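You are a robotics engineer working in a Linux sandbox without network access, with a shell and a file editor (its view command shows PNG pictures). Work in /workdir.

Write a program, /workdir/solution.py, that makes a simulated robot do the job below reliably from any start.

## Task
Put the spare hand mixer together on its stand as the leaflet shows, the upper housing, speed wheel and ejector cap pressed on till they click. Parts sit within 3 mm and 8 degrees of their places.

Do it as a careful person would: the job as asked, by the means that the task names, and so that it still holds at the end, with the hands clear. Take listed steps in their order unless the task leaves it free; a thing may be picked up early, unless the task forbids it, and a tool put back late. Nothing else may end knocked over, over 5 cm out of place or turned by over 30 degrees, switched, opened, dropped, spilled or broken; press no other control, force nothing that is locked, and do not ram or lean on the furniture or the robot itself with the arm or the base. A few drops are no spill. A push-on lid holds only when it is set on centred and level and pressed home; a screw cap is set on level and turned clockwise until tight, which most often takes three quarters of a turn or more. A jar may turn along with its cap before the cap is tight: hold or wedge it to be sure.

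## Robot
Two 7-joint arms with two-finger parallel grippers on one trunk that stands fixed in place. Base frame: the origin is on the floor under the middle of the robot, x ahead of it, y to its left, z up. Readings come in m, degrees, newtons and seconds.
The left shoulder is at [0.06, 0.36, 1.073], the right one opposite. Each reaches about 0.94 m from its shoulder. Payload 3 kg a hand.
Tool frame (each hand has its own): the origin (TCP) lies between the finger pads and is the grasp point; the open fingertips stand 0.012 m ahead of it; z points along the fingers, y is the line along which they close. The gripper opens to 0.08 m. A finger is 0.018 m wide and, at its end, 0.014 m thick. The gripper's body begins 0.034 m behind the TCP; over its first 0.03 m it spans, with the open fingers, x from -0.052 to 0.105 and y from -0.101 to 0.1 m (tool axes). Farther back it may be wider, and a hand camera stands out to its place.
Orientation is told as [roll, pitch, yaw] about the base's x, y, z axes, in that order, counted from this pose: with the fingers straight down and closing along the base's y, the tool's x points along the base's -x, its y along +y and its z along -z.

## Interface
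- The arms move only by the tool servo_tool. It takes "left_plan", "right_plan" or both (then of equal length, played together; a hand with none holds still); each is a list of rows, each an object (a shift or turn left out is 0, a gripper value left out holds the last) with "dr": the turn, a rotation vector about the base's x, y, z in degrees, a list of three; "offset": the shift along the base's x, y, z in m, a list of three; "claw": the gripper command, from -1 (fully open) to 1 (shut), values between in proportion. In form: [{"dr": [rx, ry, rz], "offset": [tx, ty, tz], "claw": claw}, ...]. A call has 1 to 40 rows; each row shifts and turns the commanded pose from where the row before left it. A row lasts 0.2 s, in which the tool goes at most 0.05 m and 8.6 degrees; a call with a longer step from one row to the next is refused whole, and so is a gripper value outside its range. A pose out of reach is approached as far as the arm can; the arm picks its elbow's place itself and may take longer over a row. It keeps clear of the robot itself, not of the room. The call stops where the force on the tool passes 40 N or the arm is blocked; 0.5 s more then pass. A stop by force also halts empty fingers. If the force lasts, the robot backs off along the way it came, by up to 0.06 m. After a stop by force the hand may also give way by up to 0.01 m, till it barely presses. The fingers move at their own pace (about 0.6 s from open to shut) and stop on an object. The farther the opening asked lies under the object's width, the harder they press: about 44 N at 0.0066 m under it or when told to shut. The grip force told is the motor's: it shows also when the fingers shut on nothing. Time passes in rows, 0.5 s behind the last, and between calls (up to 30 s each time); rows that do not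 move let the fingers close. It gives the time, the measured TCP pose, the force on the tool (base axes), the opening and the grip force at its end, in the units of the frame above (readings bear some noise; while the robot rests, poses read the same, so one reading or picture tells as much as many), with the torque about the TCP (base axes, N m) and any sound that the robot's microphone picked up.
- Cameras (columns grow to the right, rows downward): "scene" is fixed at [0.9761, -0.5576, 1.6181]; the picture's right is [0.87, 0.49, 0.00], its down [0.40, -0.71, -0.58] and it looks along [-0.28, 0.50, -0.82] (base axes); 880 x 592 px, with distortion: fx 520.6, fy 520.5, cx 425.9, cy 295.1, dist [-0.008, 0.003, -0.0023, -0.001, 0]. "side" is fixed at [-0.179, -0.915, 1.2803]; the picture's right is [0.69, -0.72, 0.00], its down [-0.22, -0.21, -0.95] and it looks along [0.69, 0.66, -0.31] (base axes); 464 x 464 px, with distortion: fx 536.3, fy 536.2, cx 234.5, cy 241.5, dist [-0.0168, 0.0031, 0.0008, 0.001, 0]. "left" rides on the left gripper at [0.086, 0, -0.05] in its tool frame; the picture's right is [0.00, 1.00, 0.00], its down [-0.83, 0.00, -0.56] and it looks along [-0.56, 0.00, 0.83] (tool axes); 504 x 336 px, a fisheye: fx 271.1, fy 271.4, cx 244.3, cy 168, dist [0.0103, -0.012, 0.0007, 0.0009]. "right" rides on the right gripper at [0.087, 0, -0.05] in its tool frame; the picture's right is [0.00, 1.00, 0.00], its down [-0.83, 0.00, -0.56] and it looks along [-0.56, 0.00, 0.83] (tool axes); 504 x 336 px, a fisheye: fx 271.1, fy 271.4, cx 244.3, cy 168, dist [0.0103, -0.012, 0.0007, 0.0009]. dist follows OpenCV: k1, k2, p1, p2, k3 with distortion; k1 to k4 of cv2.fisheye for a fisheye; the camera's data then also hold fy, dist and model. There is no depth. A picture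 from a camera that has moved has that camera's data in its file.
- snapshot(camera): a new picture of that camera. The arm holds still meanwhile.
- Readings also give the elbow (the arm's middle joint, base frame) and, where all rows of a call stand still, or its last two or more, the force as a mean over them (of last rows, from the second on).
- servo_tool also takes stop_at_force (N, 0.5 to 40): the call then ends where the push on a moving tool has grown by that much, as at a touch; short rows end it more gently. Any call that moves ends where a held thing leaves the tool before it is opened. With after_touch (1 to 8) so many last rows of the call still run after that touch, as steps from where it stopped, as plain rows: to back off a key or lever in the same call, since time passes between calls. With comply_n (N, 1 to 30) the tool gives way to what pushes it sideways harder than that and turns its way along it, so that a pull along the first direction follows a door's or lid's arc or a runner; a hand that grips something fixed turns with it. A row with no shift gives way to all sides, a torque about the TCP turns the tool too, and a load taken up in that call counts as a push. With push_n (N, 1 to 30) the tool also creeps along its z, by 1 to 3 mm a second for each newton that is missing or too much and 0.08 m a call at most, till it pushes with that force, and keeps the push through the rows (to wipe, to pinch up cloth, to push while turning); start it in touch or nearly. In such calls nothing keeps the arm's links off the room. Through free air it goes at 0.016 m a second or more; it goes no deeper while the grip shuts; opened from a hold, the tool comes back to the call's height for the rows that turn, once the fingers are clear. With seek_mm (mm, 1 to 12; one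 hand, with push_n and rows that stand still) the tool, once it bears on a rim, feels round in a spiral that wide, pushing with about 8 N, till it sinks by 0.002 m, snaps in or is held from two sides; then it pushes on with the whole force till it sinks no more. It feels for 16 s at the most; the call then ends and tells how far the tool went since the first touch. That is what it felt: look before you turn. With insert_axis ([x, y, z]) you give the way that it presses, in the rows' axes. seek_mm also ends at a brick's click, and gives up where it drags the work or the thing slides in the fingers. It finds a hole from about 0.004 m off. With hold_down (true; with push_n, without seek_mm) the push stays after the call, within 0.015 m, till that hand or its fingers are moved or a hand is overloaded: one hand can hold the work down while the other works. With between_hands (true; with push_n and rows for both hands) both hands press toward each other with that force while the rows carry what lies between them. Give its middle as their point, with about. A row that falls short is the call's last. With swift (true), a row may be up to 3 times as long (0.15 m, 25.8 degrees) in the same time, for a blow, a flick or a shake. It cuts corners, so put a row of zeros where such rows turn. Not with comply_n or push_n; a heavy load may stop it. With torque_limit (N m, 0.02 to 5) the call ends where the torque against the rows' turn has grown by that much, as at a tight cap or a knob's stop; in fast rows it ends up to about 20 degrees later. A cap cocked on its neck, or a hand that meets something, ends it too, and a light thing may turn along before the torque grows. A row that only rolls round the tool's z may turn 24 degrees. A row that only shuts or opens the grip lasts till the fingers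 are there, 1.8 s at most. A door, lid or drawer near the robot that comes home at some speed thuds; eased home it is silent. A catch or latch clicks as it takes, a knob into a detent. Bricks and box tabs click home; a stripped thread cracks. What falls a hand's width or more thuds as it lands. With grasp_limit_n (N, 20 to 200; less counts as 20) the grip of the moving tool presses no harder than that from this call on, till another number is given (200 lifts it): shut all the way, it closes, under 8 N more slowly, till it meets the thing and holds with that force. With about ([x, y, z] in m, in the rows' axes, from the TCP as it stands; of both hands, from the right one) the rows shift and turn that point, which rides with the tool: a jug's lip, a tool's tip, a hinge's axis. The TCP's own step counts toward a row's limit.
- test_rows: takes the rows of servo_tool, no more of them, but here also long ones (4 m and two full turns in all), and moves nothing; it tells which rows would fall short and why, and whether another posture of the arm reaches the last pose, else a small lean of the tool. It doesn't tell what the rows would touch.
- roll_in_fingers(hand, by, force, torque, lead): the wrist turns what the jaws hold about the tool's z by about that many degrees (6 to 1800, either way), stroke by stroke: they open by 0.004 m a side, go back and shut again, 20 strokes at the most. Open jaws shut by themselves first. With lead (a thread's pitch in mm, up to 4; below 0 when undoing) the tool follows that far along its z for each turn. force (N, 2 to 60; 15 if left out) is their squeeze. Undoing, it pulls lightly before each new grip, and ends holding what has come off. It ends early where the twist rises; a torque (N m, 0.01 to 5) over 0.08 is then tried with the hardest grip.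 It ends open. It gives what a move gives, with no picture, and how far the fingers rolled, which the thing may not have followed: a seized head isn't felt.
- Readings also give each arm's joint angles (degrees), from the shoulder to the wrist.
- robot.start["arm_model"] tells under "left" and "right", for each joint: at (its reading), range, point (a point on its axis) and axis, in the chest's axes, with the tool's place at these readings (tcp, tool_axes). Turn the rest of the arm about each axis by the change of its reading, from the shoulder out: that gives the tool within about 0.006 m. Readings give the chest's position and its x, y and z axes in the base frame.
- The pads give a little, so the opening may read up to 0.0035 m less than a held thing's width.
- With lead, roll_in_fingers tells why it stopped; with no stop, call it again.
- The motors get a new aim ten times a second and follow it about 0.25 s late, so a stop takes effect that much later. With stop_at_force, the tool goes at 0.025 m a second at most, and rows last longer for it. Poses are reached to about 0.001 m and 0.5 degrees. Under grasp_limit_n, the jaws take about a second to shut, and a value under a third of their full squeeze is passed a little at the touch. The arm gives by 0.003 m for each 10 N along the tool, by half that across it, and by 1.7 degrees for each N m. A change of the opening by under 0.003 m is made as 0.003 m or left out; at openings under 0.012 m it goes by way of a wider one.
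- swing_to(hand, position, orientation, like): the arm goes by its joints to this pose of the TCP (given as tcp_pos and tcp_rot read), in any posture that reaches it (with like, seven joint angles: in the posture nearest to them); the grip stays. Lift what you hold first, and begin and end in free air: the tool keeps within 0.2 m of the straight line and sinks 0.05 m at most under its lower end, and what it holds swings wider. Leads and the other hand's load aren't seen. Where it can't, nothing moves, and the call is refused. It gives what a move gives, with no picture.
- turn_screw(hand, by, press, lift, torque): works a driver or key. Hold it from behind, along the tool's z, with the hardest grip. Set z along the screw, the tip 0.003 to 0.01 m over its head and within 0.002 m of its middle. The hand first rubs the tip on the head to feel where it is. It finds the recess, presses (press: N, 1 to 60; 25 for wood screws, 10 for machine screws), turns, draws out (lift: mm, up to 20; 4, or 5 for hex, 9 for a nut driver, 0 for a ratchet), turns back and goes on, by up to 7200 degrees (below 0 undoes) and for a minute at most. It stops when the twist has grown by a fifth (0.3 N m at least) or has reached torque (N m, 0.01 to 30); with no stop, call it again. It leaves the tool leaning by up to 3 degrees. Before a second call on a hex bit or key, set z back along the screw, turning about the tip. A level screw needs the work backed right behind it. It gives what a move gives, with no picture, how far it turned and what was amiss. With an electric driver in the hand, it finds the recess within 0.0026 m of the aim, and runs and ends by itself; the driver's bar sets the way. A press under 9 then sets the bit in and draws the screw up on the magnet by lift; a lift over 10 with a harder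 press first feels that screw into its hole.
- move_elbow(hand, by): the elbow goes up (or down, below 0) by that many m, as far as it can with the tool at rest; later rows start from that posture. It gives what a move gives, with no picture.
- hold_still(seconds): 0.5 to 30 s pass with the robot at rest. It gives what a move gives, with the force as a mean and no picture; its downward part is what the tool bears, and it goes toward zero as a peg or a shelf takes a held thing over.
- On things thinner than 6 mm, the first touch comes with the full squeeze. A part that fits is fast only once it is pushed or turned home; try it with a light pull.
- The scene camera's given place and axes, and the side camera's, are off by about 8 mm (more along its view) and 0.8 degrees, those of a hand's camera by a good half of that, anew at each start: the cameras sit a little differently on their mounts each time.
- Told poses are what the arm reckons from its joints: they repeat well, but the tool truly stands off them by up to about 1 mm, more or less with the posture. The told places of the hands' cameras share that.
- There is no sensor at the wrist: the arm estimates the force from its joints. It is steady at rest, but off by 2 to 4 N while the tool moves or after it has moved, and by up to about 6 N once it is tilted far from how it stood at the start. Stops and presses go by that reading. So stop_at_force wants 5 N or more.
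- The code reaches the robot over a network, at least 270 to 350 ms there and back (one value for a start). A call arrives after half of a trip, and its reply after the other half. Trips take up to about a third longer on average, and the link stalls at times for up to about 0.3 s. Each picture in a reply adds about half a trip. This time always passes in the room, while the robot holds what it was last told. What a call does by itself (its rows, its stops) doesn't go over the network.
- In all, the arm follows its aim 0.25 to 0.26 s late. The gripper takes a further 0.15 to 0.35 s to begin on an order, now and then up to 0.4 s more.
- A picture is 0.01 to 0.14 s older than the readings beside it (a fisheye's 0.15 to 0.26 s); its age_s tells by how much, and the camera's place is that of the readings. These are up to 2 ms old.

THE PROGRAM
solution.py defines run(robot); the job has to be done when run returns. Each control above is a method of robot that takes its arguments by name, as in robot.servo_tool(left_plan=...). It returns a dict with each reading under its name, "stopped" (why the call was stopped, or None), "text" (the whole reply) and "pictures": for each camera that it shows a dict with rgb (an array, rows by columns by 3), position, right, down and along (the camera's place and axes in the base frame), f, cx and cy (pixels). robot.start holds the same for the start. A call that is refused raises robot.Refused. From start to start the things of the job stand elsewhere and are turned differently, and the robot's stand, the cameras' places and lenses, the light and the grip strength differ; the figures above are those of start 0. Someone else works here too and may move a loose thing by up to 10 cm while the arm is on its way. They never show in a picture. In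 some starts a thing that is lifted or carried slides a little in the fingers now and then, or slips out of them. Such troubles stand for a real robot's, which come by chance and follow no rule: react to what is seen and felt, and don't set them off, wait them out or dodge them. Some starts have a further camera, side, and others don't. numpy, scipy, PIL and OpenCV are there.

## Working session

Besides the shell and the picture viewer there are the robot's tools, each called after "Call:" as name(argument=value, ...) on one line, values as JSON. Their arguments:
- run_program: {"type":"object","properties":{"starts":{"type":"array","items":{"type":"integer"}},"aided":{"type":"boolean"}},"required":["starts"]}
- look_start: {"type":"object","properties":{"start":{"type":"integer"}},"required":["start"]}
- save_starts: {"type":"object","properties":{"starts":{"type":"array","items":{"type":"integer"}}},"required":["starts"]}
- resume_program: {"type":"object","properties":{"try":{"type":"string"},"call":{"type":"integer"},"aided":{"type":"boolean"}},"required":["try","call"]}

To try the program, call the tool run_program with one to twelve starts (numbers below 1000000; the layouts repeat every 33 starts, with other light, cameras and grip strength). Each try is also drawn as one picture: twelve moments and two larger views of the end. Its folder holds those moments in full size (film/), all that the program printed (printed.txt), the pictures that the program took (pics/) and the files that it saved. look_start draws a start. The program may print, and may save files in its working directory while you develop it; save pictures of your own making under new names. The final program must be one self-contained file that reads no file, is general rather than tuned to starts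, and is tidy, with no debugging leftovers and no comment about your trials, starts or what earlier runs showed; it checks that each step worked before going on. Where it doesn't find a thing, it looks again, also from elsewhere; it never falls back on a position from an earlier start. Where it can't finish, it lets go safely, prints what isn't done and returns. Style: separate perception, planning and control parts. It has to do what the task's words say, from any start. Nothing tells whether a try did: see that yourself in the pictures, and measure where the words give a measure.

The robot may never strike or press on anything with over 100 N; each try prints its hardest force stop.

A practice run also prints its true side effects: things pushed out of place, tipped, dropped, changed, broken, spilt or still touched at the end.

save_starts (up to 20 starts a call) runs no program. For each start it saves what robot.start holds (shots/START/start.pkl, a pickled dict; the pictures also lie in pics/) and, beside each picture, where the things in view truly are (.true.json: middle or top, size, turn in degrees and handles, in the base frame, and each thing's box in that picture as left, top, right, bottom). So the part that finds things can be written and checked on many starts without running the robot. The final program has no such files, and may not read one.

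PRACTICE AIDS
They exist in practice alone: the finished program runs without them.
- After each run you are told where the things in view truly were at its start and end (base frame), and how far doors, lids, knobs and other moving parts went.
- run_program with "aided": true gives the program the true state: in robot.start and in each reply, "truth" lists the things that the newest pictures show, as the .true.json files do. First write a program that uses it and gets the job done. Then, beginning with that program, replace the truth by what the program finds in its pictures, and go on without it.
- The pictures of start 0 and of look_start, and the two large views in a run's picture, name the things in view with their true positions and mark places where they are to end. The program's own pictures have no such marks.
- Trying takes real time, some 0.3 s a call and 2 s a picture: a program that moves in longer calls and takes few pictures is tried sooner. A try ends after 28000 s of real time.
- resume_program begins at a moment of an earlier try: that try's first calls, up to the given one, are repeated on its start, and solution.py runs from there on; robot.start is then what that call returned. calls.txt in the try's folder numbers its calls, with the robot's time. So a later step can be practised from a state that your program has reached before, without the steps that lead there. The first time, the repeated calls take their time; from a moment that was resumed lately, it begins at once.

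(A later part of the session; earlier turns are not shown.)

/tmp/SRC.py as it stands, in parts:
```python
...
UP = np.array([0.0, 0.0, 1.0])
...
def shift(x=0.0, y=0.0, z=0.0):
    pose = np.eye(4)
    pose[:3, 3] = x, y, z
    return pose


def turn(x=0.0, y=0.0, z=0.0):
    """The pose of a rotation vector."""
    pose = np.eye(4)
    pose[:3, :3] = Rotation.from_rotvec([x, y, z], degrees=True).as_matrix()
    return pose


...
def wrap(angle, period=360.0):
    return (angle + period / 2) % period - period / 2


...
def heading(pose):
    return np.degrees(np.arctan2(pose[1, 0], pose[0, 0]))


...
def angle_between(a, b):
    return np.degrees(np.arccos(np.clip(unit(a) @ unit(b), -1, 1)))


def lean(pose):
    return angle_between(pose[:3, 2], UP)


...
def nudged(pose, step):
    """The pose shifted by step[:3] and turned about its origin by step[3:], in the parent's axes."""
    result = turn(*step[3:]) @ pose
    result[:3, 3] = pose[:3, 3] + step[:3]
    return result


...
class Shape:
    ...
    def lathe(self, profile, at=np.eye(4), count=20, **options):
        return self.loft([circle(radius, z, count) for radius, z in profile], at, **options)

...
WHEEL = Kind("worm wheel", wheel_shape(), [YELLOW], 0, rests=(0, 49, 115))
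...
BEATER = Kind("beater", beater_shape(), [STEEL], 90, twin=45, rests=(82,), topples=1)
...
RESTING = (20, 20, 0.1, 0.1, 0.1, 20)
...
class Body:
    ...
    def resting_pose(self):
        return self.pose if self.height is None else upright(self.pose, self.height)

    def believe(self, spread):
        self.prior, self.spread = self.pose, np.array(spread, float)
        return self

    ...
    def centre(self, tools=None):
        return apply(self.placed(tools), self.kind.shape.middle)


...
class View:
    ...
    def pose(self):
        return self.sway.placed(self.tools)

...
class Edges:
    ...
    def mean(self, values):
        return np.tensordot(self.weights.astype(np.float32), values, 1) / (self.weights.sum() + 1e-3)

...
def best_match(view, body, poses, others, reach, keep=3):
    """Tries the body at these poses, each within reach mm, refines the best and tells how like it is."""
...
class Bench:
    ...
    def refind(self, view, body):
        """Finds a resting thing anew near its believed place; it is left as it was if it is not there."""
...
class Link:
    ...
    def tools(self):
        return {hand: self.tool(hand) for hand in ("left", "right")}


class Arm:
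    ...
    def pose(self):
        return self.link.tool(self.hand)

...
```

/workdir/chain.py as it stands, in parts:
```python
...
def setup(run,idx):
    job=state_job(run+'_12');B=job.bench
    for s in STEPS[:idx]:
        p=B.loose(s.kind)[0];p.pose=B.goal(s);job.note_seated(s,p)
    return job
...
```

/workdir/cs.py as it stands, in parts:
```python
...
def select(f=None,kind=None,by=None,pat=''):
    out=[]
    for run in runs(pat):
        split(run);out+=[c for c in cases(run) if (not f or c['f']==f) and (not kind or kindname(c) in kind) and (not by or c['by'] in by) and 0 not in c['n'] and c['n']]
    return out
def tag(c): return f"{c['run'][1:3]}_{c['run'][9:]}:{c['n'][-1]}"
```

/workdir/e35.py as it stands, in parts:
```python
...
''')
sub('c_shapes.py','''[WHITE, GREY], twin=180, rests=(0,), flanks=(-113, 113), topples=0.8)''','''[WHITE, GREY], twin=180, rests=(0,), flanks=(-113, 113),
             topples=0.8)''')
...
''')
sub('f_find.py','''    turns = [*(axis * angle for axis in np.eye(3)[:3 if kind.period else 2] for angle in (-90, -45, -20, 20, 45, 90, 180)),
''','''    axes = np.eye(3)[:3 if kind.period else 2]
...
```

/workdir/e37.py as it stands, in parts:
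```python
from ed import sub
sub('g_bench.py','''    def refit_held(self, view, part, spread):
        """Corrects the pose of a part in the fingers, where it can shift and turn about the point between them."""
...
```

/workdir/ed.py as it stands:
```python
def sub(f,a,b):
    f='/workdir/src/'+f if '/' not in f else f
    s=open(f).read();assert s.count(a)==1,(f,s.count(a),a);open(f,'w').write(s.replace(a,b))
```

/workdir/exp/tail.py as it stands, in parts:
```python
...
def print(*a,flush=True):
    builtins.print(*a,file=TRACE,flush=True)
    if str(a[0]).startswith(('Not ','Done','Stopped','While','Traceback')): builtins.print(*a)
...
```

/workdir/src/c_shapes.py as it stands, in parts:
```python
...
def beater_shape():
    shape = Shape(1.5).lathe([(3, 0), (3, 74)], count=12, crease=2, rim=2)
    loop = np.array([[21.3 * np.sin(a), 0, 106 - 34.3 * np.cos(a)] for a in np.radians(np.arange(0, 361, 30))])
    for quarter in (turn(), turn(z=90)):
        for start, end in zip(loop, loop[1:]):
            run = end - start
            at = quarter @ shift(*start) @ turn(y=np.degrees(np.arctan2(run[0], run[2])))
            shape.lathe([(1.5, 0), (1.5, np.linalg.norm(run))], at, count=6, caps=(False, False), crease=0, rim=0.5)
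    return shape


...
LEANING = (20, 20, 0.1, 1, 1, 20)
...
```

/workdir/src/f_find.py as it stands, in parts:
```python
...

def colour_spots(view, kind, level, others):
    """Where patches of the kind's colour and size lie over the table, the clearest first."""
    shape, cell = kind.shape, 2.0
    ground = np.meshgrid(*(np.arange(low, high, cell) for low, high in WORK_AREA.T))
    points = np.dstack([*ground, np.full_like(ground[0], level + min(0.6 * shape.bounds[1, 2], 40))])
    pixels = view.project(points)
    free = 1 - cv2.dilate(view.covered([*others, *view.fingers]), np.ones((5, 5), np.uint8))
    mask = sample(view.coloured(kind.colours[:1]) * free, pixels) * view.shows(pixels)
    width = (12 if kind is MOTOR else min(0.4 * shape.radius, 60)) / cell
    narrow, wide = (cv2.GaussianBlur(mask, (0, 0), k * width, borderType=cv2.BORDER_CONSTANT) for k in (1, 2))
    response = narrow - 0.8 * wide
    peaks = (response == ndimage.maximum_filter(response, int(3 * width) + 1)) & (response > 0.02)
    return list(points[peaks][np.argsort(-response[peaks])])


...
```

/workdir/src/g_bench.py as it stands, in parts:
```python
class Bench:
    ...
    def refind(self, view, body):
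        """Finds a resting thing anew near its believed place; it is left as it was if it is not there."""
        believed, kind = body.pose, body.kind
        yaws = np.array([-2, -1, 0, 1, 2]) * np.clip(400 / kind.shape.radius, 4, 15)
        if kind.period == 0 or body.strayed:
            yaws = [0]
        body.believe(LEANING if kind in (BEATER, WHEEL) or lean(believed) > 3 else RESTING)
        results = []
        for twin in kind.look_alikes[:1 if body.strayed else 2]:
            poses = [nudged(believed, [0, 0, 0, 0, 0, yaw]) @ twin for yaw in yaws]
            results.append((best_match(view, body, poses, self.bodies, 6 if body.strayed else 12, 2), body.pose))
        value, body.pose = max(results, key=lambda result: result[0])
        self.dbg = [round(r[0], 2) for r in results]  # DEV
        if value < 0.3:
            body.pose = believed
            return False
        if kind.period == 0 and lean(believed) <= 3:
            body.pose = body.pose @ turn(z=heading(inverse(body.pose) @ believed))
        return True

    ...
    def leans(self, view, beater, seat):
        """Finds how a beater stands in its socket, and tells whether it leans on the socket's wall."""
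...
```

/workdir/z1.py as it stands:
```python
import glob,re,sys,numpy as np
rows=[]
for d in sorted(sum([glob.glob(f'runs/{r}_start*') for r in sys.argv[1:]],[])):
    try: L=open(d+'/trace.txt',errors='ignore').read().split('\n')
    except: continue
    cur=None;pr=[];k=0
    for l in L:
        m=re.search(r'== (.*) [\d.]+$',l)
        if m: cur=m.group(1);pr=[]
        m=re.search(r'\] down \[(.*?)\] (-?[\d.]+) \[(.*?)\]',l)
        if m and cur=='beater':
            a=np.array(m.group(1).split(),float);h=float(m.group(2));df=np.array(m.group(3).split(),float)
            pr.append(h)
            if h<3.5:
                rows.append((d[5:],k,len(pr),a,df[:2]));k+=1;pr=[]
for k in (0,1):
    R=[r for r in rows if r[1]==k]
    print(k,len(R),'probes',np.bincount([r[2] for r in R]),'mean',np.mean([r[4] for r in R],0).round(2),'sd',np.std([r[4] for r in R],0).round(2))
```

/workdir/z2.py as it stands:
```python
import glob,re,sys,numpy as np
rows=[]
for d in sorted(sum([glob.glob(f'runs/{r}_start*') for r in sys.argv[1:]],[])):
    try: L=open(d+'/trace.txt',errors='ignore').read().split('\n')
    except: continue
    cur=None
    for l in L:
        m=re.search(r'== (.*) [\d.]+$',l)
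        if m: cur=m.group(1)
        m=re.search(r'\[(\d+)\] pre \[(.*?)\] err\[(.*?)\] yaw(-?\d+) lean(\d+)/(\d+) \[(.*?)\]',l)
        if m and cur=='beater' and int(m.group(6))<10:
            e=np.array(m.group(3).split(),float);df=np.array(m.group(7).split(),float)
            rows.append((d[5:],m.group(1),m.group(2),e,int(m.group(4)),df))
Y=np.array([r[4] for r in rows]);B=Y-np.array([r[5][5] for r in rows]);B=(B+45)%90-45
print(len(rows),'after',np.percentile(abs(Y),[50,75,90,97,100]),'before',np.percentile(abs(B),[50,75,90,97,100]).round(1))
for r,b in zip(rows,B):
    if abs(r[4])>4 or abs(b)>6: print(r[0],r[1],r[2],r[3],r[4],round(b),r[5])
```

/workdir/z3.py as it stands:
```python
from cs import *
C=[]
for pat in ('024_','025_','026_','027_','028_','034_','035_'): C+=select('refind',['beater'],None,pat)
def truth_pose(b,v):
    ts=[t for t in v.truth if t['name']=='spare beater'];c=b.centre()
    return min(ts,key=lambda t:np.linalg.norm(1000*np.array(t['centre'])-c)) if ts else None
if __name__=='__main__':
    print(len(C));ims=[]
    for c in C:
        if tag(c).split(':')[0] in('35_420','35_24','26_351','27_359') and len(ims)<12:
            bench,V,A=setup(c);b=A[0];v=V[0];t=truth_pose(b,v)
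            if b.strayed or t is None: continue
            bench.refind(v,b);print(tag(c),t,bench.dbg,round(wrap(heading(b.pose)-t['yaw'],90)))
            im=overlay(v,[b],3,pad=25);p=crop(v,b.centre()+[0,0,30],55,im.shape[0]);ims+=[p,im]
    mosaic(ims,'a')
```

```bash
cd /workdir; export OMP_NUM_THREADS=1 OPENBLAS_NUM_THREADS=1; python - <<'E'
from ed import sub
sub('c_shapes.py','''    loop = np.array([[21.3 * np.sin(a), 0, 106 - 34.3 * np.cos(a)] for a in np.radians(np.arange(0, 361, 30))])
    for quarter in (turn(), turn(z=90)):
        for start, end in zip(loop, loop[1:]):
            run = end - start
            at = quarter @ shift(*start) @ turn(y=np.degrees(np.arctan2(run[0], run[2])))
            shape.lathe([(1.5, 0), (1.5, np.linalg.norm(run))], at, count=6, caps=(False, False), crease=0, rim=0.5)
''','''    bow = np.array([(0, 70.4), (12, 78), (20, 92), (21, 112), (16.8, 130.2), (8.4, 138.6), (0, 140.5)])
    for side in range(0, 360, 90):
        for (x, z), run in zip(bow, np.diff(bow, axis=0)):
            at = turn(z=side) @ shift(x, 0, z) @ turn(y=np.degrees(np.arctan2(*run)))
            shape.lathe([(1.4, 0), (1.4, np.linalg.norm(run))], at, count=6, caps=(False, False), crease=0, rim=0.5)
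''')
E
sed -n 60,125p src/h_plan.py
cat > z6.py <<'E'
from z3 import *
import time
R=[]
for c in C:
    bench,V,A=setup(c);b=A[0];v=V[0];t=truth_pose(b,v)
    if b.strayed or t is None or t['tilt']>5 or np.linalg.norm(b.centre()-1000*np.array(t['centre']))>15: continue
    p0=b.pose;row=[wrap(heading(p0)-t['yaw'],90)];t0=time.time()
    bench.refind(v,b);row+=[wrap(heading(b.pose)-t['yaw'],90),max(bench.dbg),min(bench.dbg),time.time()-t0];t0=time.time()
    b.pose=p0;b.believe(LEANING);val=best_match(v,b,[p0@turn(z=a) for a in range(-45,45,5)],bench.bodies,12,6)
    row+=[wrap(heading(b.pose)-t['yaw'],90),val,time.time()-t0,*(b.centre()-1000*np.array(t['centre']))[:2]];R.append(row)
    if max(abs(row[1]),abs(row[5]))>3: print(tag(c),np.array(row),flush=True)
R=np.array(R);print(len(R),[np.percentile(abs(R[:,k]),[50,90,97,100]) for k in(0,1,5)],R.mean(0),R[:,6].min())
E
time python z6.py
```

```text
        return min(80.0, self.width + self.spare)

    @property
    def release_opening(self):
        return min(80.0, self.width + 8)


def pinches(points, yaws, width, tilts=(0, -8, 8, -15, 15, -22, 22, -30, 30), cost=0.0, use=TO_SEAT, depth=0.0):
    """Grasps of a width at these points, so deep on the pads; the first point and tilt are liked best."""
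    return [Grasp(pointing(*point, yaw, tilt) @ shift(z=-depth), width,
                  cost + 0.2 * (point != points[0]) + (tilt - tilts[0]) ** 2 / 500, use)
            for point in points for yaw in yaws for tilt in tilts]


STEM_YAWS = (0, -10, 10, -20, 20)
GRASPS = {
    LOWER: pinches([(-5, -38, 30), (-20, -38, 30), (-5, 38, 30), (-20, 38, 30)], (0, 180), 6.5),
    MOTOR: pinches([(0, 0, 38)], (0, 180), 44),
    WHEEL: pinches([(0, 0, 35.5)], (0,), 13),
    BRUSH: pinches([(0, 0, 38.5), (-2.5, 0, 38.5), (2.5, 0, 38.5)], (0,), 14)
    + pinches([(0, 0, 38.5)], (90,), 12, cost=0.5),
    SWITCH: pinches([(0, 0, 36), (-2.5, 0, 36), (2.5, 0, 36)], (0,), 26) + pinches([(0, 0, 36)], (90,), 12, cost=0.5),
    YOKE: pinches([(0, 0, 14.5), (0, 0, 16)], (90,), 18),
    SPRING: pinches([(0, 0, 17)], (0,), 13),
    UPPER: pinches([(5, 0, 86), (-10, 0, 86), (25, 0, 86)], (180,), 26) + pinches([(5, 0, 86)], (0,), 26, cost=2),
    CAP: pinches([(0, 0, 15), (0, 0, 16.5)], (0,), 17.8),
    DIAL: pinches([(0, 0, 14.5), (0, 0, 16)], (0,), 21),
    BEATER: pinches([(0, 0, 112)], (0,), 45, (50, 42, 58, 70, 80, 90), use=TO_PASS)
    + pinches([(0, 0, 108)], (45,), 33, (70, 58, 80, 90), cost=6, use=TO_PASS, depth=13)
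    + pinches([(0, 0, 50)], STEM_YAWS, 6, (-90, -85))
    + pinches([(0, 0, 50), (0, 0, 58)], STEM_YAWS, 6, (-90, -85), cost=3, depth=5),
}

# Where each part can be pinched, however it lies: points between two faces, the line's yaw and the width.
PINCH_SITES = {
    LOWER: [([(x, y, 26) for x in (-5, -25, 20) for y in (-38, 38)], 0, 6.5)],
    MOTOR: [([(0, 0, 20), (0, 0, 30)], 0, 44), ([(0, -14, 5), (0, 14, 5)], 90, 26)],
    WHEEL: [([(0, 0, 27)], 0, 13), ([(0, 0, 16)], 0, 28.8), ([(0, 0, 38), (0, 0, 4)], 0, 8)],
    BRUSH: [([(0, 0, z) for z in (26, 18, 31, 8)], yaw, width) for yaw, width in ((0, 14), (90, 12))],
    SWITCH: [([(0, 0, z) for z in (24, 17, 29, 8)], yaw, width) for yaw, width in ((0, 26), (90, 12))],
    YOKE: [([(0, y, 4) for y in (0, -12, 12, -23, 23)], 90, 18), ([(0, 0, 4), (-5, 0, 4), (5, 0, 4)], 0, 56),
           ([(0, 0, 18)], 0, 6.9)],
    SPRING: [([(0, 0, 8), (0, 0, 11), (0, 0, 5)], 0, 13)],
    UPPER: [([(5, 0, 82), (-25, 0, 82), (30, 0, 82)], 0, 26), ([(-90.5, 0, 7), (90.5, 0, 7)], 90, 3.5),
            ([(x, y, 60) for y in (0, -6, 6) for x in (-56.75, 56)], 90, 25.5)],
    CAP: [([(0, 0, 7.5), (0, 0, 10)], 0, 17.8)],
    DIAL: [([(0, 0, 6), (0, 0, 8)], 0, 21)],
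    BEATER: [*(([(0, 0, 60), (0, 0, 42)], yaw, 6) for yaw in range(0, 90, 15)), ([(0, 0, 106)], 0, 45.6),
             *(([(side, side, 106)], 45, 33) for side in (-10.6, 10.6))],
}

# How far off upright a part may be let go without toppling.
STEADY = {WHEEL: 2, BRUSH: 8, SWITCH: 8, SPRING: 24, LOWER: 8, UPPER: 33, MOTOR: 20, YOKE: 24, CAP: 27, DIAL: 33}

ON_PADS = [(x, z, (x * x + z * z) / 25) for x, z in ((0, 2), (0, 6), (-5, 7), (5, 7), (-6.5, 8.3), (6.5, 8.3))]
REGRASP_COST = 25.0
FLIP_COST = 12.0
MEETING_PLACE = np.array([690.0, 40.0])     # where both hands reach well

# From where the hands' cameras overlook the table: x, y, the height over it and the tilt.
VANTAGE_POINTS = {"left": [(600, 180, 220, 0), (700, 220, 210, 12)],
                  "right": [(600, -380, 200, 5), (560, -120, 220, 12), (600, -230, 220, 0)]}


def usual_grasps(part):
    """The grasps that serve a part's step as it stands upright."""
24_201:16 [ 3.91  3.25  0.65  0.49  0.37 -0.39  0.68  0.42  1.36 -1.29]
24_201:40 [-0.4  -5.97  0.47  0.32  0.3  -9.72  0.53  0.38  1.19  0.22]
25_341:305 [ 8.18 10.84  0.57  0.46  0.29 10.84  0.57  0.39  1.26 -0.12]
25_345:350 [-1.73 -3.08  0.7   0.44  0.26  0.6   0.71  0.38  1.49  0.04]
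25_345:382 [-2.58 -3.9   0.73  0.49  0.28 -3.9   0.73  0.37  1.01 -0.38]
26_200:124 [-3.61 -4.29  0.7   0.45  0.26  0.52  0.73  0.34  1.85  0.23]
26_201:16 [ 3.85  3.06  0.65  0.48  0.33  3.06  0.65  0.46  1.23 -0.86]
26_348:315 [-0.77 -4.08  0.61  0.42  0.31  0.11  0.61  0.39 -1.2  -1.65]
26_350:372 [44.44 -3.94  0.62  0.52  0.27 -4.67  0.63  0.35  1.9  -2.02]
27_337:323 [-1.65 -6.21  0.68  0.43  0.27 -6.2   0.68  0.36  1.26 -0.45]
27_354:378 [-6.35 -6.65  0.69  0.44  0.36 -6.65  0.69  0.51  0.4  -2.3 ]
27_355:393 [-0.47 -7.46  0.42  0.38  0.4   3.63  0.61  0.55 -0.95  1.28]
27_359:371 [-9.52 -3.21  0.57  0.44  0.37 -3.11  0.57  0.5   0.92 -6.57]
27_360:438 [-2.03 -8.09  0.58  0.46  0.26  7.58  0.6   0.39  1.58 -0.41]
27_361:722 [-6.7  -0.78  0.78  0.47  0.28 -3.05  0.76  0.38  1.54  0.7 ]
27_362:392 [ 0.18 -4.11  0.58  0.42  0.29  6.72  0.6   0.4   2.42  0.73]
28_370:394 [-1.   -2.1   0.71  0.47  0.29 -3.57  0.71  0.33  0.81  0.52]
34_24:54 [ -7.61 -16.23   0.63   0.52   0.33  -0.24   0.76   0.44  -0.33  -0.71]
34_24:110 [ 0.58  6.94  0.66  0.57  0.32  0.14  0.71  0.42 -0.17 -2.77]
34_5:76 [-0.26  6.16  0.68  0.52  0.31  0.47  0.71  0.41 -0.56 -1.7 ]
34_5:165 [-0.07  5.19  0.65  0.48  0.28 -0.27  0.73  0.4   1.16  0.22]
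34_57:90 [-7.16 -8.63  0.56  0.52  0.4   6.7   0.61  0.45 -1.19  0.63]
34_57:124 [-0.35 32.92  0.55  0.55  0.25  4.11  0.61  0.35 -1.08 -1.53]
35_1:96 [-5.59 -5.4   0.65  0.43  0.27 -5.4   0.65  0.36  2.42  0.89]
35_24:54 [-11.46  -3.08   0.59   0.53   0.39   6.56   0.62   0.54  -1.12   0.6 ]
35_24:56 [ 20.07 -36.18   0.57   0.52   0.33  -0.26   0.68   0.36   1.01  -1.23]
35_24:105 [  1.21 -10.93   0.64   0.55   0.34   9.86   0.65   0.36  -0.53  -2.07]
35_420:55 [-7.48 26.42  0.54  0.52  0.33  8.12  0.64  0.45  0.53 -0.49]
35_453:90 [-8.   23.59  0.57  0.55  0.32  5.8   0.68  0.48  0.55  1.2 ]
35_5:77 [-0.13  5.94  0.63  0.49  0.33  5.9   0.63  0.44 -0.76 -0.98]
98 [array([ 0.82,  8.06, 12.23, 44.44]), array([ 0.71,  7.09, 23.84, 36.18]), array([ 0.55,  5.99,  8.26, 10.84])] [-0.84 -0.42  0.69  0.46  0.3   0.11  0.71  0.39  1.02 -0.27] 0.5295819448034949
real	1m11.356s
user	1m10.348s
sys	0m0.877s
```

```bash
cd /workdir; export OMP_NUM_THREADS=1 OPENBLAS_NUM_THREADS=1; cat > z7.py <<'E'
from z3 import *
import time
R=[]
for c in C:
    bench,V,A=setup(c);b=A[0];v=V[0];t=truth_pose(b,v)
    if b.strayed or t is None or t['tilt']>5 or np.linalg.norm(b.centre()-1000*np.array(t['centre']))>15: continue
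    p0=b.pose;row=[wrap(heading(p0)-t['yaw'],90)];t0=time.time()
    b.believe(LEANING)
    val=best_match(v,b,[p0@turn(z=a) for a in range(-45,45,5)],bench.bodies,12,6)
    row+=[wrap(heading(b.pose)-t['yaw'],90),val]
    for _ in range(2):
        p1=b.pose;val=best_match(v,b,[p1@turn(z=a) for a in range(-15,16,3)],bench.bodies,3,11)
        row+=[wrap(heading(b.pose)-t['yaw'],90),val]
    row+=[time.time()-t0,*(b.centre()-1000*np.array(t['centre']))[:2]]
    p1=b.pose@turn(z=-row[5]);b.believe((20,20,.1,1,1,.1));row.append(best_match(v,b,[p1@shift(x,y) for x in(-2,0,2) for y in (-2,0,2)],bench.bodies,3,9));R.append(row)
    if max(abs(row[3]),abs(row[5]))>3: print(tag(c),np.array(row),flush=True)
R=np.array(R);print(len(R),[np.percentile(abs(R[:,k]),[50,90,97,100]) for k in(0,1,3,5)],R.mean(0),R[:,6].min())
E
time python z7.py
```

```text
25_345:350 [-1.73  0.6   0.71 -3.76  0.72 -3.79  0.72  1.61  1.28  0.07  0.71]
27_337:323 [-1.65 -6.2   0.68 -6.13  0.68  0.33  0.69  1.11  1.16 -0.49  0.69]
27_353:851 [-2.59 -2.37  0.66 -4.28  0.7  -4.3   0.71  1.54  0.09  0.43  0.71]
27_359:371 [-9.52 -3.11  0.57 -9.24  0.59 -9.29  0.59  1.4   1.24 -6.42  0.67]
28_370:356 [-1.74 -0.12  0.76 -3.02  0.78 -3.04  0.78  1.12  0.9   0.44  0.77]
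28_370:394 [-1.   -3.57  0.71 -3.55  0.72 -3.58  0.72  1.05  0.77  0.53  0.71]
35_5:118 [ 0.39 -0.2   0.74  3.29  0.78  3.15  0.8   1.52  2.89  0.92  0.8 ]
98 [array([ 0.82,  8.06, 12.23, 44.44]), array([ 0.55,  5.99,  8.26, 10.84]), array([0.5 , 2.38, 3.8 , 9.24]), array([0.5 , 2.03, 3.6 , 9.29])] [-0.84  0.11  0.71 -0.66  0.73 -0.59  0.74  1.46  1.08 -0.3   0.74] 0.5446714623099389
real	3m7.319s
user	3m6.385s
sys	0m0.844s
```

```bash
cd /workdir; export OMP_NUM_THREADS=1 OPENBLAS_NUM_THREADS=1; python - <<'E'
from ed import sub
sub('g_bench.py','''        self.dbg = [round(r[0], 2) for r in results]  # DEV
        if value < 0.3:
''','''        self.dbg = [round(r[0], 2) for r in results]  # DEV
        if kind is BEATER and not body.strayed:     # its wires nearly fit in many ways, so all of them are tried
            for yaws in (range(-45, 45, 5), range(-15, 16, 3)):
                value = best_match(view, body, [body.pose @ turn(z=yaw) for yaw in yaws], self.bodies, 4, len(yaws))
            self.dbg.append(round(value, 2))  # DEV
        if value < 0.3:
''')
sub('h_plan.py','([(0, 0, 106)], 0, 45.6)','([(0, 0, 110)], 0, 44.8)')
E
cat > z8.py <<'E'
from z3 import *
import time
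R=[]
for c in C:
    bench,V,A=setup(c);b=A[0];v=V[0];t=truth_pose(b,v)
    if b.strayed or t is None: continue
    far=np.linalg.norm(b.centre()-1000*np.array(t['centre']));p0=b.pose;t0=time.time();ok=bench.refind(v,b)
    row=[wrap(heading(b.pose)-t['yaw'],90),bench.dbg[-1],time.time()-t0,*(b.centre()-1000*np.array(t['centre']))[:2],wrap(heading(b.pose)-heading(p0),360)]
    if t['tilt']>5 or far>15: print('MOVED',tag(c),round(far),ok,bench.dbg);continue
    R.append(row)
    if abs(row[0])>3 or np.hypot(*row[3:5])>3.5: print(tag(c),np.array(row),flush=True)
R=np.array(R);print(len(R),np.percentile(abs(R[:,0]),[50,90,97,100]),R.mean(0),R[:,1].min(),np.abs(R[:,5]).max())
E
time python z8.py
```

```text
25_345:350 [-3.79  0.72  1.51  1.26  0.08 -2.06]
26_348:276 [ 0.63  0.61  1.75  3.99 -0.74 -0.13]
27_337:323 [-6.14  0.69  1.38  1.37 -0.47 -4.49]
27_353:851 [-4.29  0.71  1.77  0.08  0.43 -1.7 ]
27_359:371 [-9.28  0.59  2.41  1.24 -6.39  0.24]
27_362:353 [ 0.1   0.62  1.46  3.42  1.23 -0.25]
28_370:356 [-3.27  0.77  1.31  0.88  0.44 -1.53]
28_370:394 [-3.56  0.72  1.28  0.74  0.53 -2.56]
34_12:58 [-0.45  0.58  1.81  4.84  0.06  0.38]
34_20:52 [0.25 0.55 1.82 3.35 1.32 0.41]
34_24:54 [-16.99   0.64   2.12   1.17  -6.14  -9.38]
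35_12:100 [-0.48  0.67  2.58  3.57  0.26 -0.22]
35_24:54 [-28.48   0.64   3.59   0.33  -4.13 -17.02]
35_5:118 [3.14 0.8  2.67 2.89 0.93 2.75]
98 [ 0.49  2.66  6.42 28.48] [-1.12  0.74  1.84  1.09 -0.36  1.56] 0.55 70.16894350189409
real	3m4.032s
user	3m2.909s
sys	0m1.031s
```

```bash
cd /workdir; export OMP_NUM_THREADS=1 OPENBLAS_NUM_THREADS=1; python - <<'E'
from ed import sub
sub('g_bench.py','''        if kind is BEATER and not body.strayed:     # its wires nearly fit in many ways, so all of them are tried
            for yaws in (range(-45, 45, 5), range(-15, 16, 3)):
                value = best_match(view, body, [body.pose @ turn(z=yaw) for yaw in yaws], self.bodies, 4, len(yaws))
            self.dbg.append(round(value, 2))  # DEV
''','''        if kind is BEATER and not body.strayed:
            value = match_wires(view, body, believed, self.bodies)
            self.dbg.append(round(value, 2))  # DEV
''')
sub('f_find.py','''def colour_spots(''','''def match_wires(view, beater, guess, others):
    """Fits a standing beater, whose wires nearly fit in many poses, by trying all its turns and then those nearby."""
    value = best_match(view, beater, [guess @ turn(z=yaw) for yaw in range(-45, 45, 5)], others, 12, 9)
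    turns = [turn(z=yaw) for yaw in range(-15, 16, 3)]
    for moves in (turns, [shift(x, y) for x, y in product((-4, 0, 4), repeat=2)], turns):
        value = best_match(view, beater, [beater.pose @ move for move in moves], others, 3, len(moves))
    return value


def colour_spots(''')
E
time python z8.py
```

```text
27_337:280 [ 3.09  0.69  3.58  0.95 -0.46 -4.11]
27_337:323 [-6.14  0.69  3.61  1.34 -0.46 -4.49]
27_353:851 [-4.29  0.72  2.26  0.33  0.42 -1.7 ]
27_362:353 [ 0.09  0.64  2.    3.34  1.23 -0.26]
28_370:356 [-3.04  0.78  1.69  0.94  0.43 -1.29]
28_370:394 [-3.59  0.72  1.69  0.86  0.51 -2.59]
34_12:58 [-0.58  0.6   2.11  5.03  0.07  0.26]
34_20:52 [0.24 0.55 2.16 3.38 1.32 0.41]
35_5:118 [3.15 0.81 2.28 3.01 0.98 2.76]
98 [0.48 2.35 3.19 6.14] [-0.55  0.75  2.81  0.99 -0.24  1.22] 0.55 45.437824044066815
real	4m39.366s
user	4m38.189s
sys	0m1.022s
```

```bash
cd /workdir; export OMP_NUM_THREADS=1 OPENBLAS_NUM_THREADS=1; python - <<'E'
from ed import sub
sub('g_bench.py','''        yaws = np.array([-2, -1, 0, 1, 2]) * np.clip(400 / kind.shape.radius, 4, 15)
        if kind.period == 0 or body.strayed:
            yaws = [0]
        body.believe(LEANING if kind in (BEATER, WHEEL) or lean(believed) > 3 else RESTING)
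        results = []
        for twin in kind.look_alikes[:1 if body.strayed else 2]:
            poses = [nudged(believed, [0, 0, 0, 0, 0, yaw]) @ twin for yaw in yaws]
            results.append((best_match(view, body, poses, self.bodies, 6 if body.strayed else 12, 2), body.pose))
        value, body.pose = max(results, key=lambda result: result[0])
        self.dbg = [round(r[0], 2) for r in results]  # DEV
        if kind is BEATER and not body.strayed:
            value = match_wires(view, body, believed, self.bodies)
            self.dbg.append(round(value, 2))  # DEV
''','''        body.believe(LEANING if kind in (BEATER, WHEEL) or lean(believed) > 3 else RESTING)
        value = (match_wires if kind is BEATER and not body.strayed else match_resting)(view, body, self.bodies)
        self.dbg = [round(value, 2)]  # DEV
''')
sub('f_find.py','''def match_wires(view, beater, guess, others):
    """Fits a standing beater, whose wires nearly fit in many poses, by trying all its turns and then those nearby."""
    value = best_match(view, beater, [guess @ turn(z=yaw) for yaw in range(-45, 45, 5)], others, 12, 9)
''','''def match_resting(view, body, others):
    """Fits a thing near its believed place, where it may be turned a little or be the other way round."""
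    believed, kind, results = body.pose, body.kind, []
    yaws = np.array([-2, -1, 0, 1, 2]) * np.clip(400 / kind.shape.radius, 4, 15)
    if kind.period == 0 or body.strayed:
        yaws = [0]
    for twin in kind.look_alikes[:1 if body.strayed else 2]:
        poses = [nudged(believed, [0, 0, 0, 0, 0, yaw]) @ twin for yaw in yaws]
        results.append((best_match(view, body, poses, others, 6 if body.strayed else 12, 2), body.pose))
    value, body.pose = max(results, key=lambda result: result[0])
    return value


def match_wires(view, beater, others):
    """Fits a standing beater, whose wires nearly fit in many poses, by trying all its turns and then those nearby."""
    value = best_match(view, beater, [beater.pose @ turn(z=yaw) for yaw in range(-45, 45, 5)], others, 12, 9)
''')
E
cat y2.py | head -20; cat > z9.py <<'E'
from cs import *
C=[]
for pat in ('025_','026_','027_','028_','030_'): C+=select('refit',['beater'],['confirm'],pat)
seen=set();R=[]
for c in C:
    bench,V,A=setup(c);b=A[0];v=V[0]
    if not isinstance(b.carrier,Body): continue
    ts=[t for t in v.truth if t['name']=='spare beater']
    if not ts or angle_between(v.tools['right'][:3,2],-UP)<70: continue
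    t=min(ts,key=lambda t:np.linalg.norm(1000*np.array(t['centre'])-b.centre()))
    r=bench.leans(v,b,b.resting_pose());R.append((t['tilt'],round(lean(b.pose),1),bench.dbg[0]))
for k in range(4): print(k,sorted(r[1] for r in R if r[0]==k))
print(min(r[2] for r in R),np.mean([r[2] for r in R]))
E
time python z9.py
```

```text
from cs import *
from PIL import Image
C=pickle.load(open('/tmp/bc.pkl','rb'))
def prep(c):
    bench,V,A=setup(c);v=V[0];b=A[0];st=bench.all(STAND)[0]
    ts=[t for t in v.truth if t['name']=='spare beater'];t=min(ts,key=lambda t:np.linalg.norm(1000*np.array(t['centre'])-b.centre()))
    seat=shift(102,28*np.sign(b.pose[1,3]),20)
    return bench,v,b,st,t,seat
if __name__=='__main__':
    T=[]
    for c in C:
        bench,v,b,st,t,seat=prep(c)
        if t['tilt']==0 and v.grain<1.5 and len(T)<3:
            bench.refit(v,st,SETTLED);b.pose=seat@turn(z=t['yaw']+90)
            k=3;im=up(bright(v.rgb,.8),k).copy()
            for o in (b,st):
                for p in Edges(v,o,bench.bodies).pixels: cv2.circle(im,tuple(np.round((p+.5)*k-.5).astype(int)),1,(255,0,0),-1)
            x=int(v.project(b.centre()[None])[0,0]*k);T.append(im[:840,x-240:x+240])
    Image.fromarray(np.hstack(T)).save('view/a.png')
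0 [0.1, 0.2, 0.2, 0.3, 0.3, 0.3, 0.3, 0.4, 0.5, 0.5, 0.5, 0.6, 0.6, 0.6, 0.6, 0.7, 0.7, 0.7, 0.7, 0.9, 1.1, 1.1, 1.2]
1 [1.3]
2 [1.6, 1.7, 1.7, 1.8, 1.8, 1.8, 2.0, 2.0, 2.1, 2.2, 2.2, 2.4, 2.4, 2.4, 2.4, 2.6, 2.9]
3 [1.9, 2.0, 2.1, 2.1, 2.2, 2.3, 2.3, 2.5, 2.6, 2.6, 2.6, 2.7, 2.7, 2.7, 2.7, 2.7, 2.8, 3.1]
0.44 0.5989830508474577
real	1m30.185s
user	1m29.357s
sys	0m0.668s
```

```bash
cd /workdir; cat mk | head -30; ./mk "only=[0,9,12,13]"
```

```text
#!/bin/bash
cd /workdir; (cat src/*.py exp/tail.py exp/cases.py; echo "hook_cases(open('cases.pkl','wb'))"; echo "OPT=dict($1)") > solution.py; python -m py_compile solution.py
```

Call:
run_program(starts=[420,453,24,57], aided=true)

```text
start 420: the program ran to its end; ended at 369 s after 118 calls; force stops 0; side effects: none; picture: runs/036_start420/film.png
truly, at the start (base frame, m): lower mixer housing middle [0.612, 0.173, 0.757], turned -85.0 degrees; worm wheel middle [0.789, 0.218, 0.77], turned -65.0 degrees; brush holder middle [0.729, -0.355, 0.758], turned -96.0 degrees; spare beater middle [0.84, 0.291, 0.819], turned -65.0 degrees; worm wheel middle [0.814, 0.164, 0.77], turned -65.0 degrees; brush holder middle [0.65, -0.376, 0.758], turned -62.0 degrees; spare beater middle [0.874, 0.219, 0.819], turned -65.0 degrees; mixer motor middle [0.59, -0.067, 0.758], turned -89.0 degrees; speed switch middle [0.645, -0.33, 0.759], turned -73.0 degrees; ejector yoke middle [0.645, -0.227, 0.752], turned -129.0 degrees; ejector spring middle [0.766, 0.268, 0.756], turned -65.0 degrees; upper mixer housing middle [0.824, -0.384, 0.791], turned -85.0 degrees; speed wheel middle [0.687, -0.313, 0.747], turned -89.0 degrees; ejector cap middle [0.743, -0.439, 0.749], turned -128.0 degrees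; mixer stand middle [0.764, -0.106, 0.763], turned -90.0 degrees
truly, at the end (base frame, m): lower mixer housing middle [0.765, -0.09, 0.777], turned -90.0 degrees; worm wheel middle [0.789, 0.218, 0.77], turned -65.0 degrees; brush holder middle [0.729, -0.355, 0.758], turned -96.0 degrees; spare beater middle [0.792, -0.208, 0.831], turned -91.0 degrees; worm wheel middle [0.814, 0.164, 0.77], turned -65.0 degrees; brush holder middle [0.65, -0.376, 0.758], turned -62.0 degrees; spare beater middle [0.734, -0.208, 0.831], turned -90.0 degrees; mixer motor middle [0.59, -0.067, 0.758], turned -89.0 degrees; speed switch middle [0.645, -0.33, 0.759], turned -73.0 degrees; ejector yoke middle [0.645, -0.227, 0.752], turned -129.0 degrees; ejector spring middle [0.766, 0.268, 0.756], turned -65.0 degrees; upper mixer housing middle [0.765, -0.09, 0.84], turned -90.0 degrees; speed wheel middle [0.687, -0.313, 0.747], turned -89.0 degrees; ejector cap middle [0.743, -0.439, 0.749], turned -128.0 degrees
Done: the mixer is assembled.

start 453: the program ran to its end; ended at 403 s after 135 calls; force stops 0; side effects: none; picture: runs/036_start453/film.png
truly, at the start (base frame, m): lower mixer housing middle [0.612, 0.173, 0.757], turned -85.0 degrees; worm wheel middle [0.789, 0.218, 0.77], turned -65.0 degrees; brush holder middle [0.729, -0.355, 0.758], turned -96.0 degrees; spare beater middle [0.84, 0.291, 0.819], turned -65.0 degrees; worm wheel middle [0.814, 0.164, 0.77], turned -65.0 degrees; brush holder middle [0.65, -0.376, 0.758], turned -62.0 degrees; spare beater middle [0.874, 0.219, 0.819], turned -65.0 degrees; mixer motor middle [0.59, -0.067, 0.758], turned -89.0 degrees; speed switch middle [0.645, -0.33, 0.759], turned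 -73.0 degrees; ejector yoke middle [0.645, -0.227, 0.752], turned -129.0 degrees; ejector spring middle [0.766, 0.268, 0.756], turned -65.0 degrees; upper mixer housing middle [0.824, -0.384, 0.791], turned -85.0 degrees; speed wheel middle [0.687, -0.313, 0.747], turned -89.0 degrees; ejector cap middle [0.743, -0.439, 0.749], turned -128.0 degrees; mixer stand middle [0.764, -0.106, 0.763], turned -90.0 degrees; leaflet middle [1.059, -0.163, 0.873], turned -101.0 degrees
truly, at the end (base frame, m): lower mixer housing middle [0.765, -0.09, 0.777], turned -90.0 degrees; worm wheel middle [0.789, 0.218, 0.77], turned -65.0 degrees; brush holder middle [0.729, -0.355, 0.758], turned -96.0 degrees; spare beater middle [0.79, -0.208, 0.831], turned -90.0 degrees; worm wheel middle [0.814, 0.164, 0.77], turned -65.0 degrees; brush holder middle [0.65, -0.376, 0.758], turned -62.0 degrees; spare beater middle [0.736, -0.208, 0.831], turned -90.0 degrees; mixer motor middle [0.59, -0.067, 0.758], turned -89.0 degrees; speed switch middle [0.645, -0.33, 0.759], turned -73.0 degrees; ejector yoke middle [0.645, -0.227, 0.752], turned -129.0 degrees; ejector spring middle [0.766, 0.268, 0.756], turned -65.0 degrees; upper mixer housing middle [0.765, -0.09, 0.84], turned -90.0 degrees; speed wheel middle [0.687, -0.313, 0.747], turned -89.0 degrees; ejector cap middle [0.743, -0.439, 0.749], turned -128.0 degrees
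Done: the mixer is assembled.

start 24: the program ran to its end; ended at 507 s after 167 calls; force stops 0; side effects: none; picture: runs/036_start24/film.png
truly, at the start (base frame, m): lower mixer housing middle [0.612, 0.173, 0.757], turned -85.0 degrees; worm wheel middle [0.789, 0.218, 0.77], turned -65.0 degrees; brush holder middle [0.729, -0.355, 0.758], turned -96.0 degrees; spare beater middle [0.84, 0.291, 0.819], turned -65.0 degrees; worm wheel middle [0.814, 0.164, 0.77], turned -65.0 degrees; brush holder middle [0.65, -0.376, 0.758], turned -62.0 degrees; spare beater middle [0.874, 0.219, 0.819], turned -65.0 degrees; mixer motor middle [0.59, -0.067, 0.758], turned -89.0 degrees; speed switch middle [0.645, -0.33, 0.759], turned -73.0 degrees; ejector yoke middle [0.645, -0.227, 0.752], turned -129.0 degrees; ejector spring middle [0.766, 0.268, 0.756], turned -65.0 degrees; upper mixer housing middle [0.824, -0.384, 0.791], turned -85.0 degrees; speed wheel middle [0.687, -0.313, 0.747], turned -89.0 degrees; ejector cap middle [0.743, -0.439, 0.749], turned -128.0 degrees; mixer stand middle [0.764, -0.106, 0.763], turned -90.0 degrees
truly, at the end (base frame, m): lower mixer housing middle [0.765, -0.091, 0.777], turned -90.0 degrees; worm wheel middle [0.789, 0.218, 0.77], turned -65.0 degrees; brush holder middle [0.729, -0.355, 0.758], turned -96.0 degrees; spare beater middle [0.792, -0.208, 0.831], turned -90.0 degrees; worm wheel middle [0.814, 0.164, 0.77], turned -65.0 degrees; brush holder middle [0.65, -0.376, 0.758], turned -62.0 degrees; spare beater middle [0.736, -0.208, 0.831], turned -91.0 degrees; mixer motor middle [0.59, -0.067, 0.758], turned -89.0 degrees; speed switch middle [0.645, -0.33, 0.759], turned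 -73.0 degrees; ejector yoke middle [0.645, -0.227, 0.752], turned -129.0 degrees; ejector spring middle [0.766, 0.268, 0.756], turned -65.0 degrees; upper mixer housing middle [0.765, -0.091, 0.84], turned -90.0 degrees; speed wheel middle [0.687, -0.313, 0.747], turned -89.0 degrees; ejector cap middle [0.743, -0.439, 0.749], turned -128.0 degrees
Done: the mixer is assembled.

start 57: the program ran to its end; ended at 401 s after 131 calls; force stops 0; side effects: none; picture: runs/036_start57/film.png
truly, at the start (base frame, m): lower mixer housing middle [0.612, 0.173, 0.757], turned -85.0 degrees; worm wheel middle [0.789, 0.218, 0.77], turned -65.0 degrees; brush holder middle [0.729, -0.355, 0.758], turned -96.0 degrees; spare beater middle [0.84, 0.291, 0.819], turned -65.0 degrees; worm wheel middle [0.814, 0.164, 0.77], turned -65.0 degrees; brush holder middle [0.65, -0.376, 0.758], turned -62.0 degrees; spare beater middle [0.874, 0.219, 0.819], turned -65.0 degrees; mixer motor middle [0.59, -0.067, 0.758], turned -89.0 degrees; speed switch middle [0.645, -0.33, 0.759], turned -73.0 degrees; ejector yoke middle [0.645, -0.227, 0.752], turned -129.0 degrees; ejector spring middle [0.766, 0.268, 0.756], turned -65.0 degrees; upper mixer housing middle [0.824, -0.384, 0.791], turned -85.0 degrees; speed wheel middle [0.687, -0.313, 0.747], turned -89.0 degrees; ejector cap middle [0.743, -0.439, 0.749], turned -128.0 degrees; mixer stand middle [0.764, -0.106, 0.763], turned -90.0 degrees; drying board middle [0.836, 0.212, 0.756], turned -65.0 degrees
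truly, at the end (base frame, m): lower mixer housing middle [0.765, -0.09, 0.777], turned -90.0 degrees; worm wheel middle [0.789, 0.218, 0.77], turned -65.0 degrees; brush holder middle [0.729, -0.355, 0.758], turned -96.0 degrees; spare beater middle [0.792, -0.208, 0.831], turned -90.0 degrees; worm wheel middle [0.814, 0.164, 0.77], turned -65.0 degrees; brush holder middle [0.65, -0.376, 0.758], turned -62.0 degrees; spare beater middle [0.736, -0.208, 0.831], turned -174.0 degrees; mixer motor middle [0.59, -0.067, 0.758], turned -89.0 degrees; speed switch middle [0.645, -0.33, 0.759], turned -73.0 degrees; ejector yoke middle [0.645, -0.227, 0.752], turned -129.0 degrees; ejector spring middle [0.766, 0.268, 0.756], turned -65.0 degrees; upper mixer housing middle [0.765, -0.09, 0.84], turned -90.0 degrees; speed wheel middle [0.687, -0.313, 0.747], turned -89.0 degrees; ejector cap middle [0.743, -0.439, 0.749], turned -128.0 degrees
Done: the mixer is assembled.
```

```bash
cd /workdir; python z1.py 036; grep -aE "leans|Setback|nudged|confirm beater" runs/036_start*/trace.txt | cut -c10-150; python z2.py 036; sed -n '/== beater/,$p' runs/036_start57/trace.txt | grep -aE "pre|in hand|sees"| cut -c1-140
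```

```text
0 4 probes [0 2 1 1] mean [-0.4  -0.32] sd [0.25 0.29]
1 4 probes [0 2 0 0 1 0 0 0 1] mean [-0.65 -0.85] sd [0.84 1.25]
start24/trace.txt:Setback: the upper housing is not where it was.
start24/trace.txt:[106]   leans 0.52 [0.1 0.2] err[ 0.5 -0.7 -0.7] yaw-0 lean0/0
start24/trace.txt:[106]   confirm beater 0.59 [ 0.8  0.3 -1.3 -0.1  0.3  0.3] err[ 1.2 -2.  -1.4] yaw0 lean0/0
start24/trace.txt:[163]   leans 0.54 [0.4 0.2] err[ 1.6 -0.5 -0.6] yaw1 lean0/0
start24/trace.txt:[163]   confirm beater 0.67 [-0.1  0.4 -1.2 -0.   0.8 -0.2] err[ 1.3 -1.7 -1.3] yaw1 lean1/0
start24/trace.txt:[166]   confirm beater 0.49 [ 0.5 -0.2 -0.2  0.7  0.   1. ] err[ 0.3 -1.  -0.3] yaw1 lean1/0
start24/trace.txt:[166]   confirm beater 0.64 [ 0.5  0.   0.2  0.4 -0.3 -0.7] err[ 0.8 -0.3  0.1] yaw-0 lean0/0
start420/trace.txt:[83]   leans 0.66 [0.2 0.4] err[ 0.2  0.1 -0.8] yaw-0 lean0/0
start420/trace.txt:[83]   confirm beater 0.70 [-0.1 -0.5 -1.3 -0.1  0.1 -1. ] err[-0.1 -0.3 -1.5] yaw-0 lean0/0
start420/trace.txt:[114]   leans 0.55 [-1.4  0.2] err[ 0.1 -0.1 -0.5] yaw1 lean1/2
start420/trace.txt:[114]   confirm beater 0.40 [ 0.1 -4.  -0.7 -0.8 -0.7  1.2] err[-0.8  0.6 -0.8] yaw1 lean1/2
start420/trace.txt:[117]   confirm beater 0.60 [ 0.7 -0.3  0.3 -0.1  0.  -1.2] err[ 1.7 -1.1  0.2] yaw-0 lean0/0
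start420/trace.txt:[117]   confirm beater 0.71 [ 0.4 -4.1  0.1  0.7 -0.1 -0.7] err[-1.1 -0.7  0. ] yaw-1 lean1/2
start453/trace.txt:[83]   leans 0.65 [-1.3 -1.6] err[ 0.5 -0.8 -0.6] yaw-1 lean2/3
start453/trace.txt:[89]   nudged [ 1.4  1.4  0.5 -1.6  1.3  1. ] [-0.6 -0.1 -0.4 -0.3 -0.2 -0.1] [-4.0, -2.7, -2.0]
start453/trace.txt:[92]   leans 0.64 [-1.  -0.1] err[ 0.7 -0.9 -0.1] yaw1 lean1/2
start453/trace.txt:[92]   confirm beater 0.41 [-1.6 -2.2  0.5 -0.6 -0.6  1.4] err[0.8 1.6 0.4] yaw1 lean1/2
start453/trace.txt:[124]   leans 0.68 [-0.5  2.9] err[ 1.5 -0.2 -0.8] yaw0 lean3/3
start453/trace.txt:[128]   nudged [-0.3 -2.9  0.5  2.9  0.5 -0.2] [ 0.6  0.3 -0.4 -0.2  0.3  0.3] [-5.2, 1.4, -3.3]
start453/trace.txt:[131]   leans 0.69 [0.2 0.1] err[ 1.4 -0.6 -0.9] yaw-0 lean0/0
start453/trace.txt:[131]   confirm beater 0.70 [-0.4 -1.  -1.  -0.1  0.1  0.7] err[-0.5 -0.4 -1.1] yaw1 lean0/0
start453/trace.txt:[134]   confirm beater 0.53 [-0.5 -2.2  0.5  0.1  0.1  1.2] err[ 0.6 -0.1  0.4] yaw1 lean0/2
start453/trace.txt:[134]   confirm beater 0.70 [ 0.3 -0.6  0.6 -0.4  0.1  0.7] err[ 0.7 -0.6  0.5] yaw0 lean0/0
start57/trace.txt:[82]   leans 0.46 [ 0.4 -0.3] err[ 0.8  0.1 -0.6] yaw1 lean0/0
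start57/trace.txt:[82]   confirm beater 0.52 [ 1.8  1.6 -1.6  0.7  0.2  1.3] err[ 1.8 -1.7 -1.8] yaw1 lean1/0
start57/trace.txt:[127]   leans 0.57 [0.4 0.5] err[ 1.6  0.9 -0.6] yaw1 lean1/0
start57/trace.txt:[127]   confirm beater 0.68 [-0.3 -1.  -1.6 -0.2  1.1  6.3] err[ 0.3 -0.5 -1.8] yaw0 lean1/0
start57/trace.txt:[130]   confirm beater 0.59 [ 0.3 -0.4 -0.2 -0.4  0.   6.4] err[-0.6 -0.1 -0.3] yaw-0 lean0/0
9 after [1.   1.   3.4  4.52 5.  ] before [ 0.8  6.7 11.8 15.6 17.2]
036_start24 67 0.76 [-0.4 -0.8 -0.2] 0 -10 [-5.  -3.1 -0.  -1.3  2.5 10.4]
036_start24 109 0.77 [ 0.1 -2.2 -0.1] 0 7 [-3.3 -4.7  0.1 -2.2  0.1 -6.7]
036_start57 85 0.64 [ 0.6 -3.5 -0.5] -5 17 [-10.6  -1.   -0.3   0.1   2.6 -22.2]
[54] pre [0.75] err[-0.6 -0.2 -0.3] yaw-0 lean2/2 [-4.7 -0.3 -0.2  0.2  1.8 -0.6]
[60]   in hand 0.61 [ 0.7  0.1 -0.2 -0.2  1.5 -0.1] err[-0.4 -0.9 -0.6] yaw-1 lean2/1
[64]   taker sees [0.6] [ 1.4 -0.4 -1.6  1.1 -0.  -1.9] err[ 1.  -1.6 -2.1] yaw-3 lean1/1
[74]   in hand 0.47 [ 1.7 -0.1  0.2 -0.3 -0.2  0.4] err[-0.1  0.4 -1.3] yaw0 lean0/0
[85] pre [0.64] err[ 0.6 -3.5 -0.5] yaw-5 lean3/2 [-10.6  -1.   -0.3   0.1   2.6 -22.2]
[87] pre [0.77] err[ 0.8  0.5 -0.2] yaw-3 lean0/2 [ 3.5  2.2  0.2 -1.4 -2.6  1.4]
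[96]   in hand 0.61 [-0.  -0.1  0.1  0.6 -0.3 -0.2] err[ 0.  -0.6 -0.3] yaw-3 lean1/2
[100]   taker sees [0.5] [ 0.8 -0.8 -0.5  0.4 -0.  -0.2] err[ 0.8 -2.8 -0.8] yaw-3 lean1/2
[109]   in hand 0.42 [ 0.9  0.1 -0.6  0.1  0.9  0.1] err[-0.1 -1.3 -1.1] yaw0 lean1/1
```

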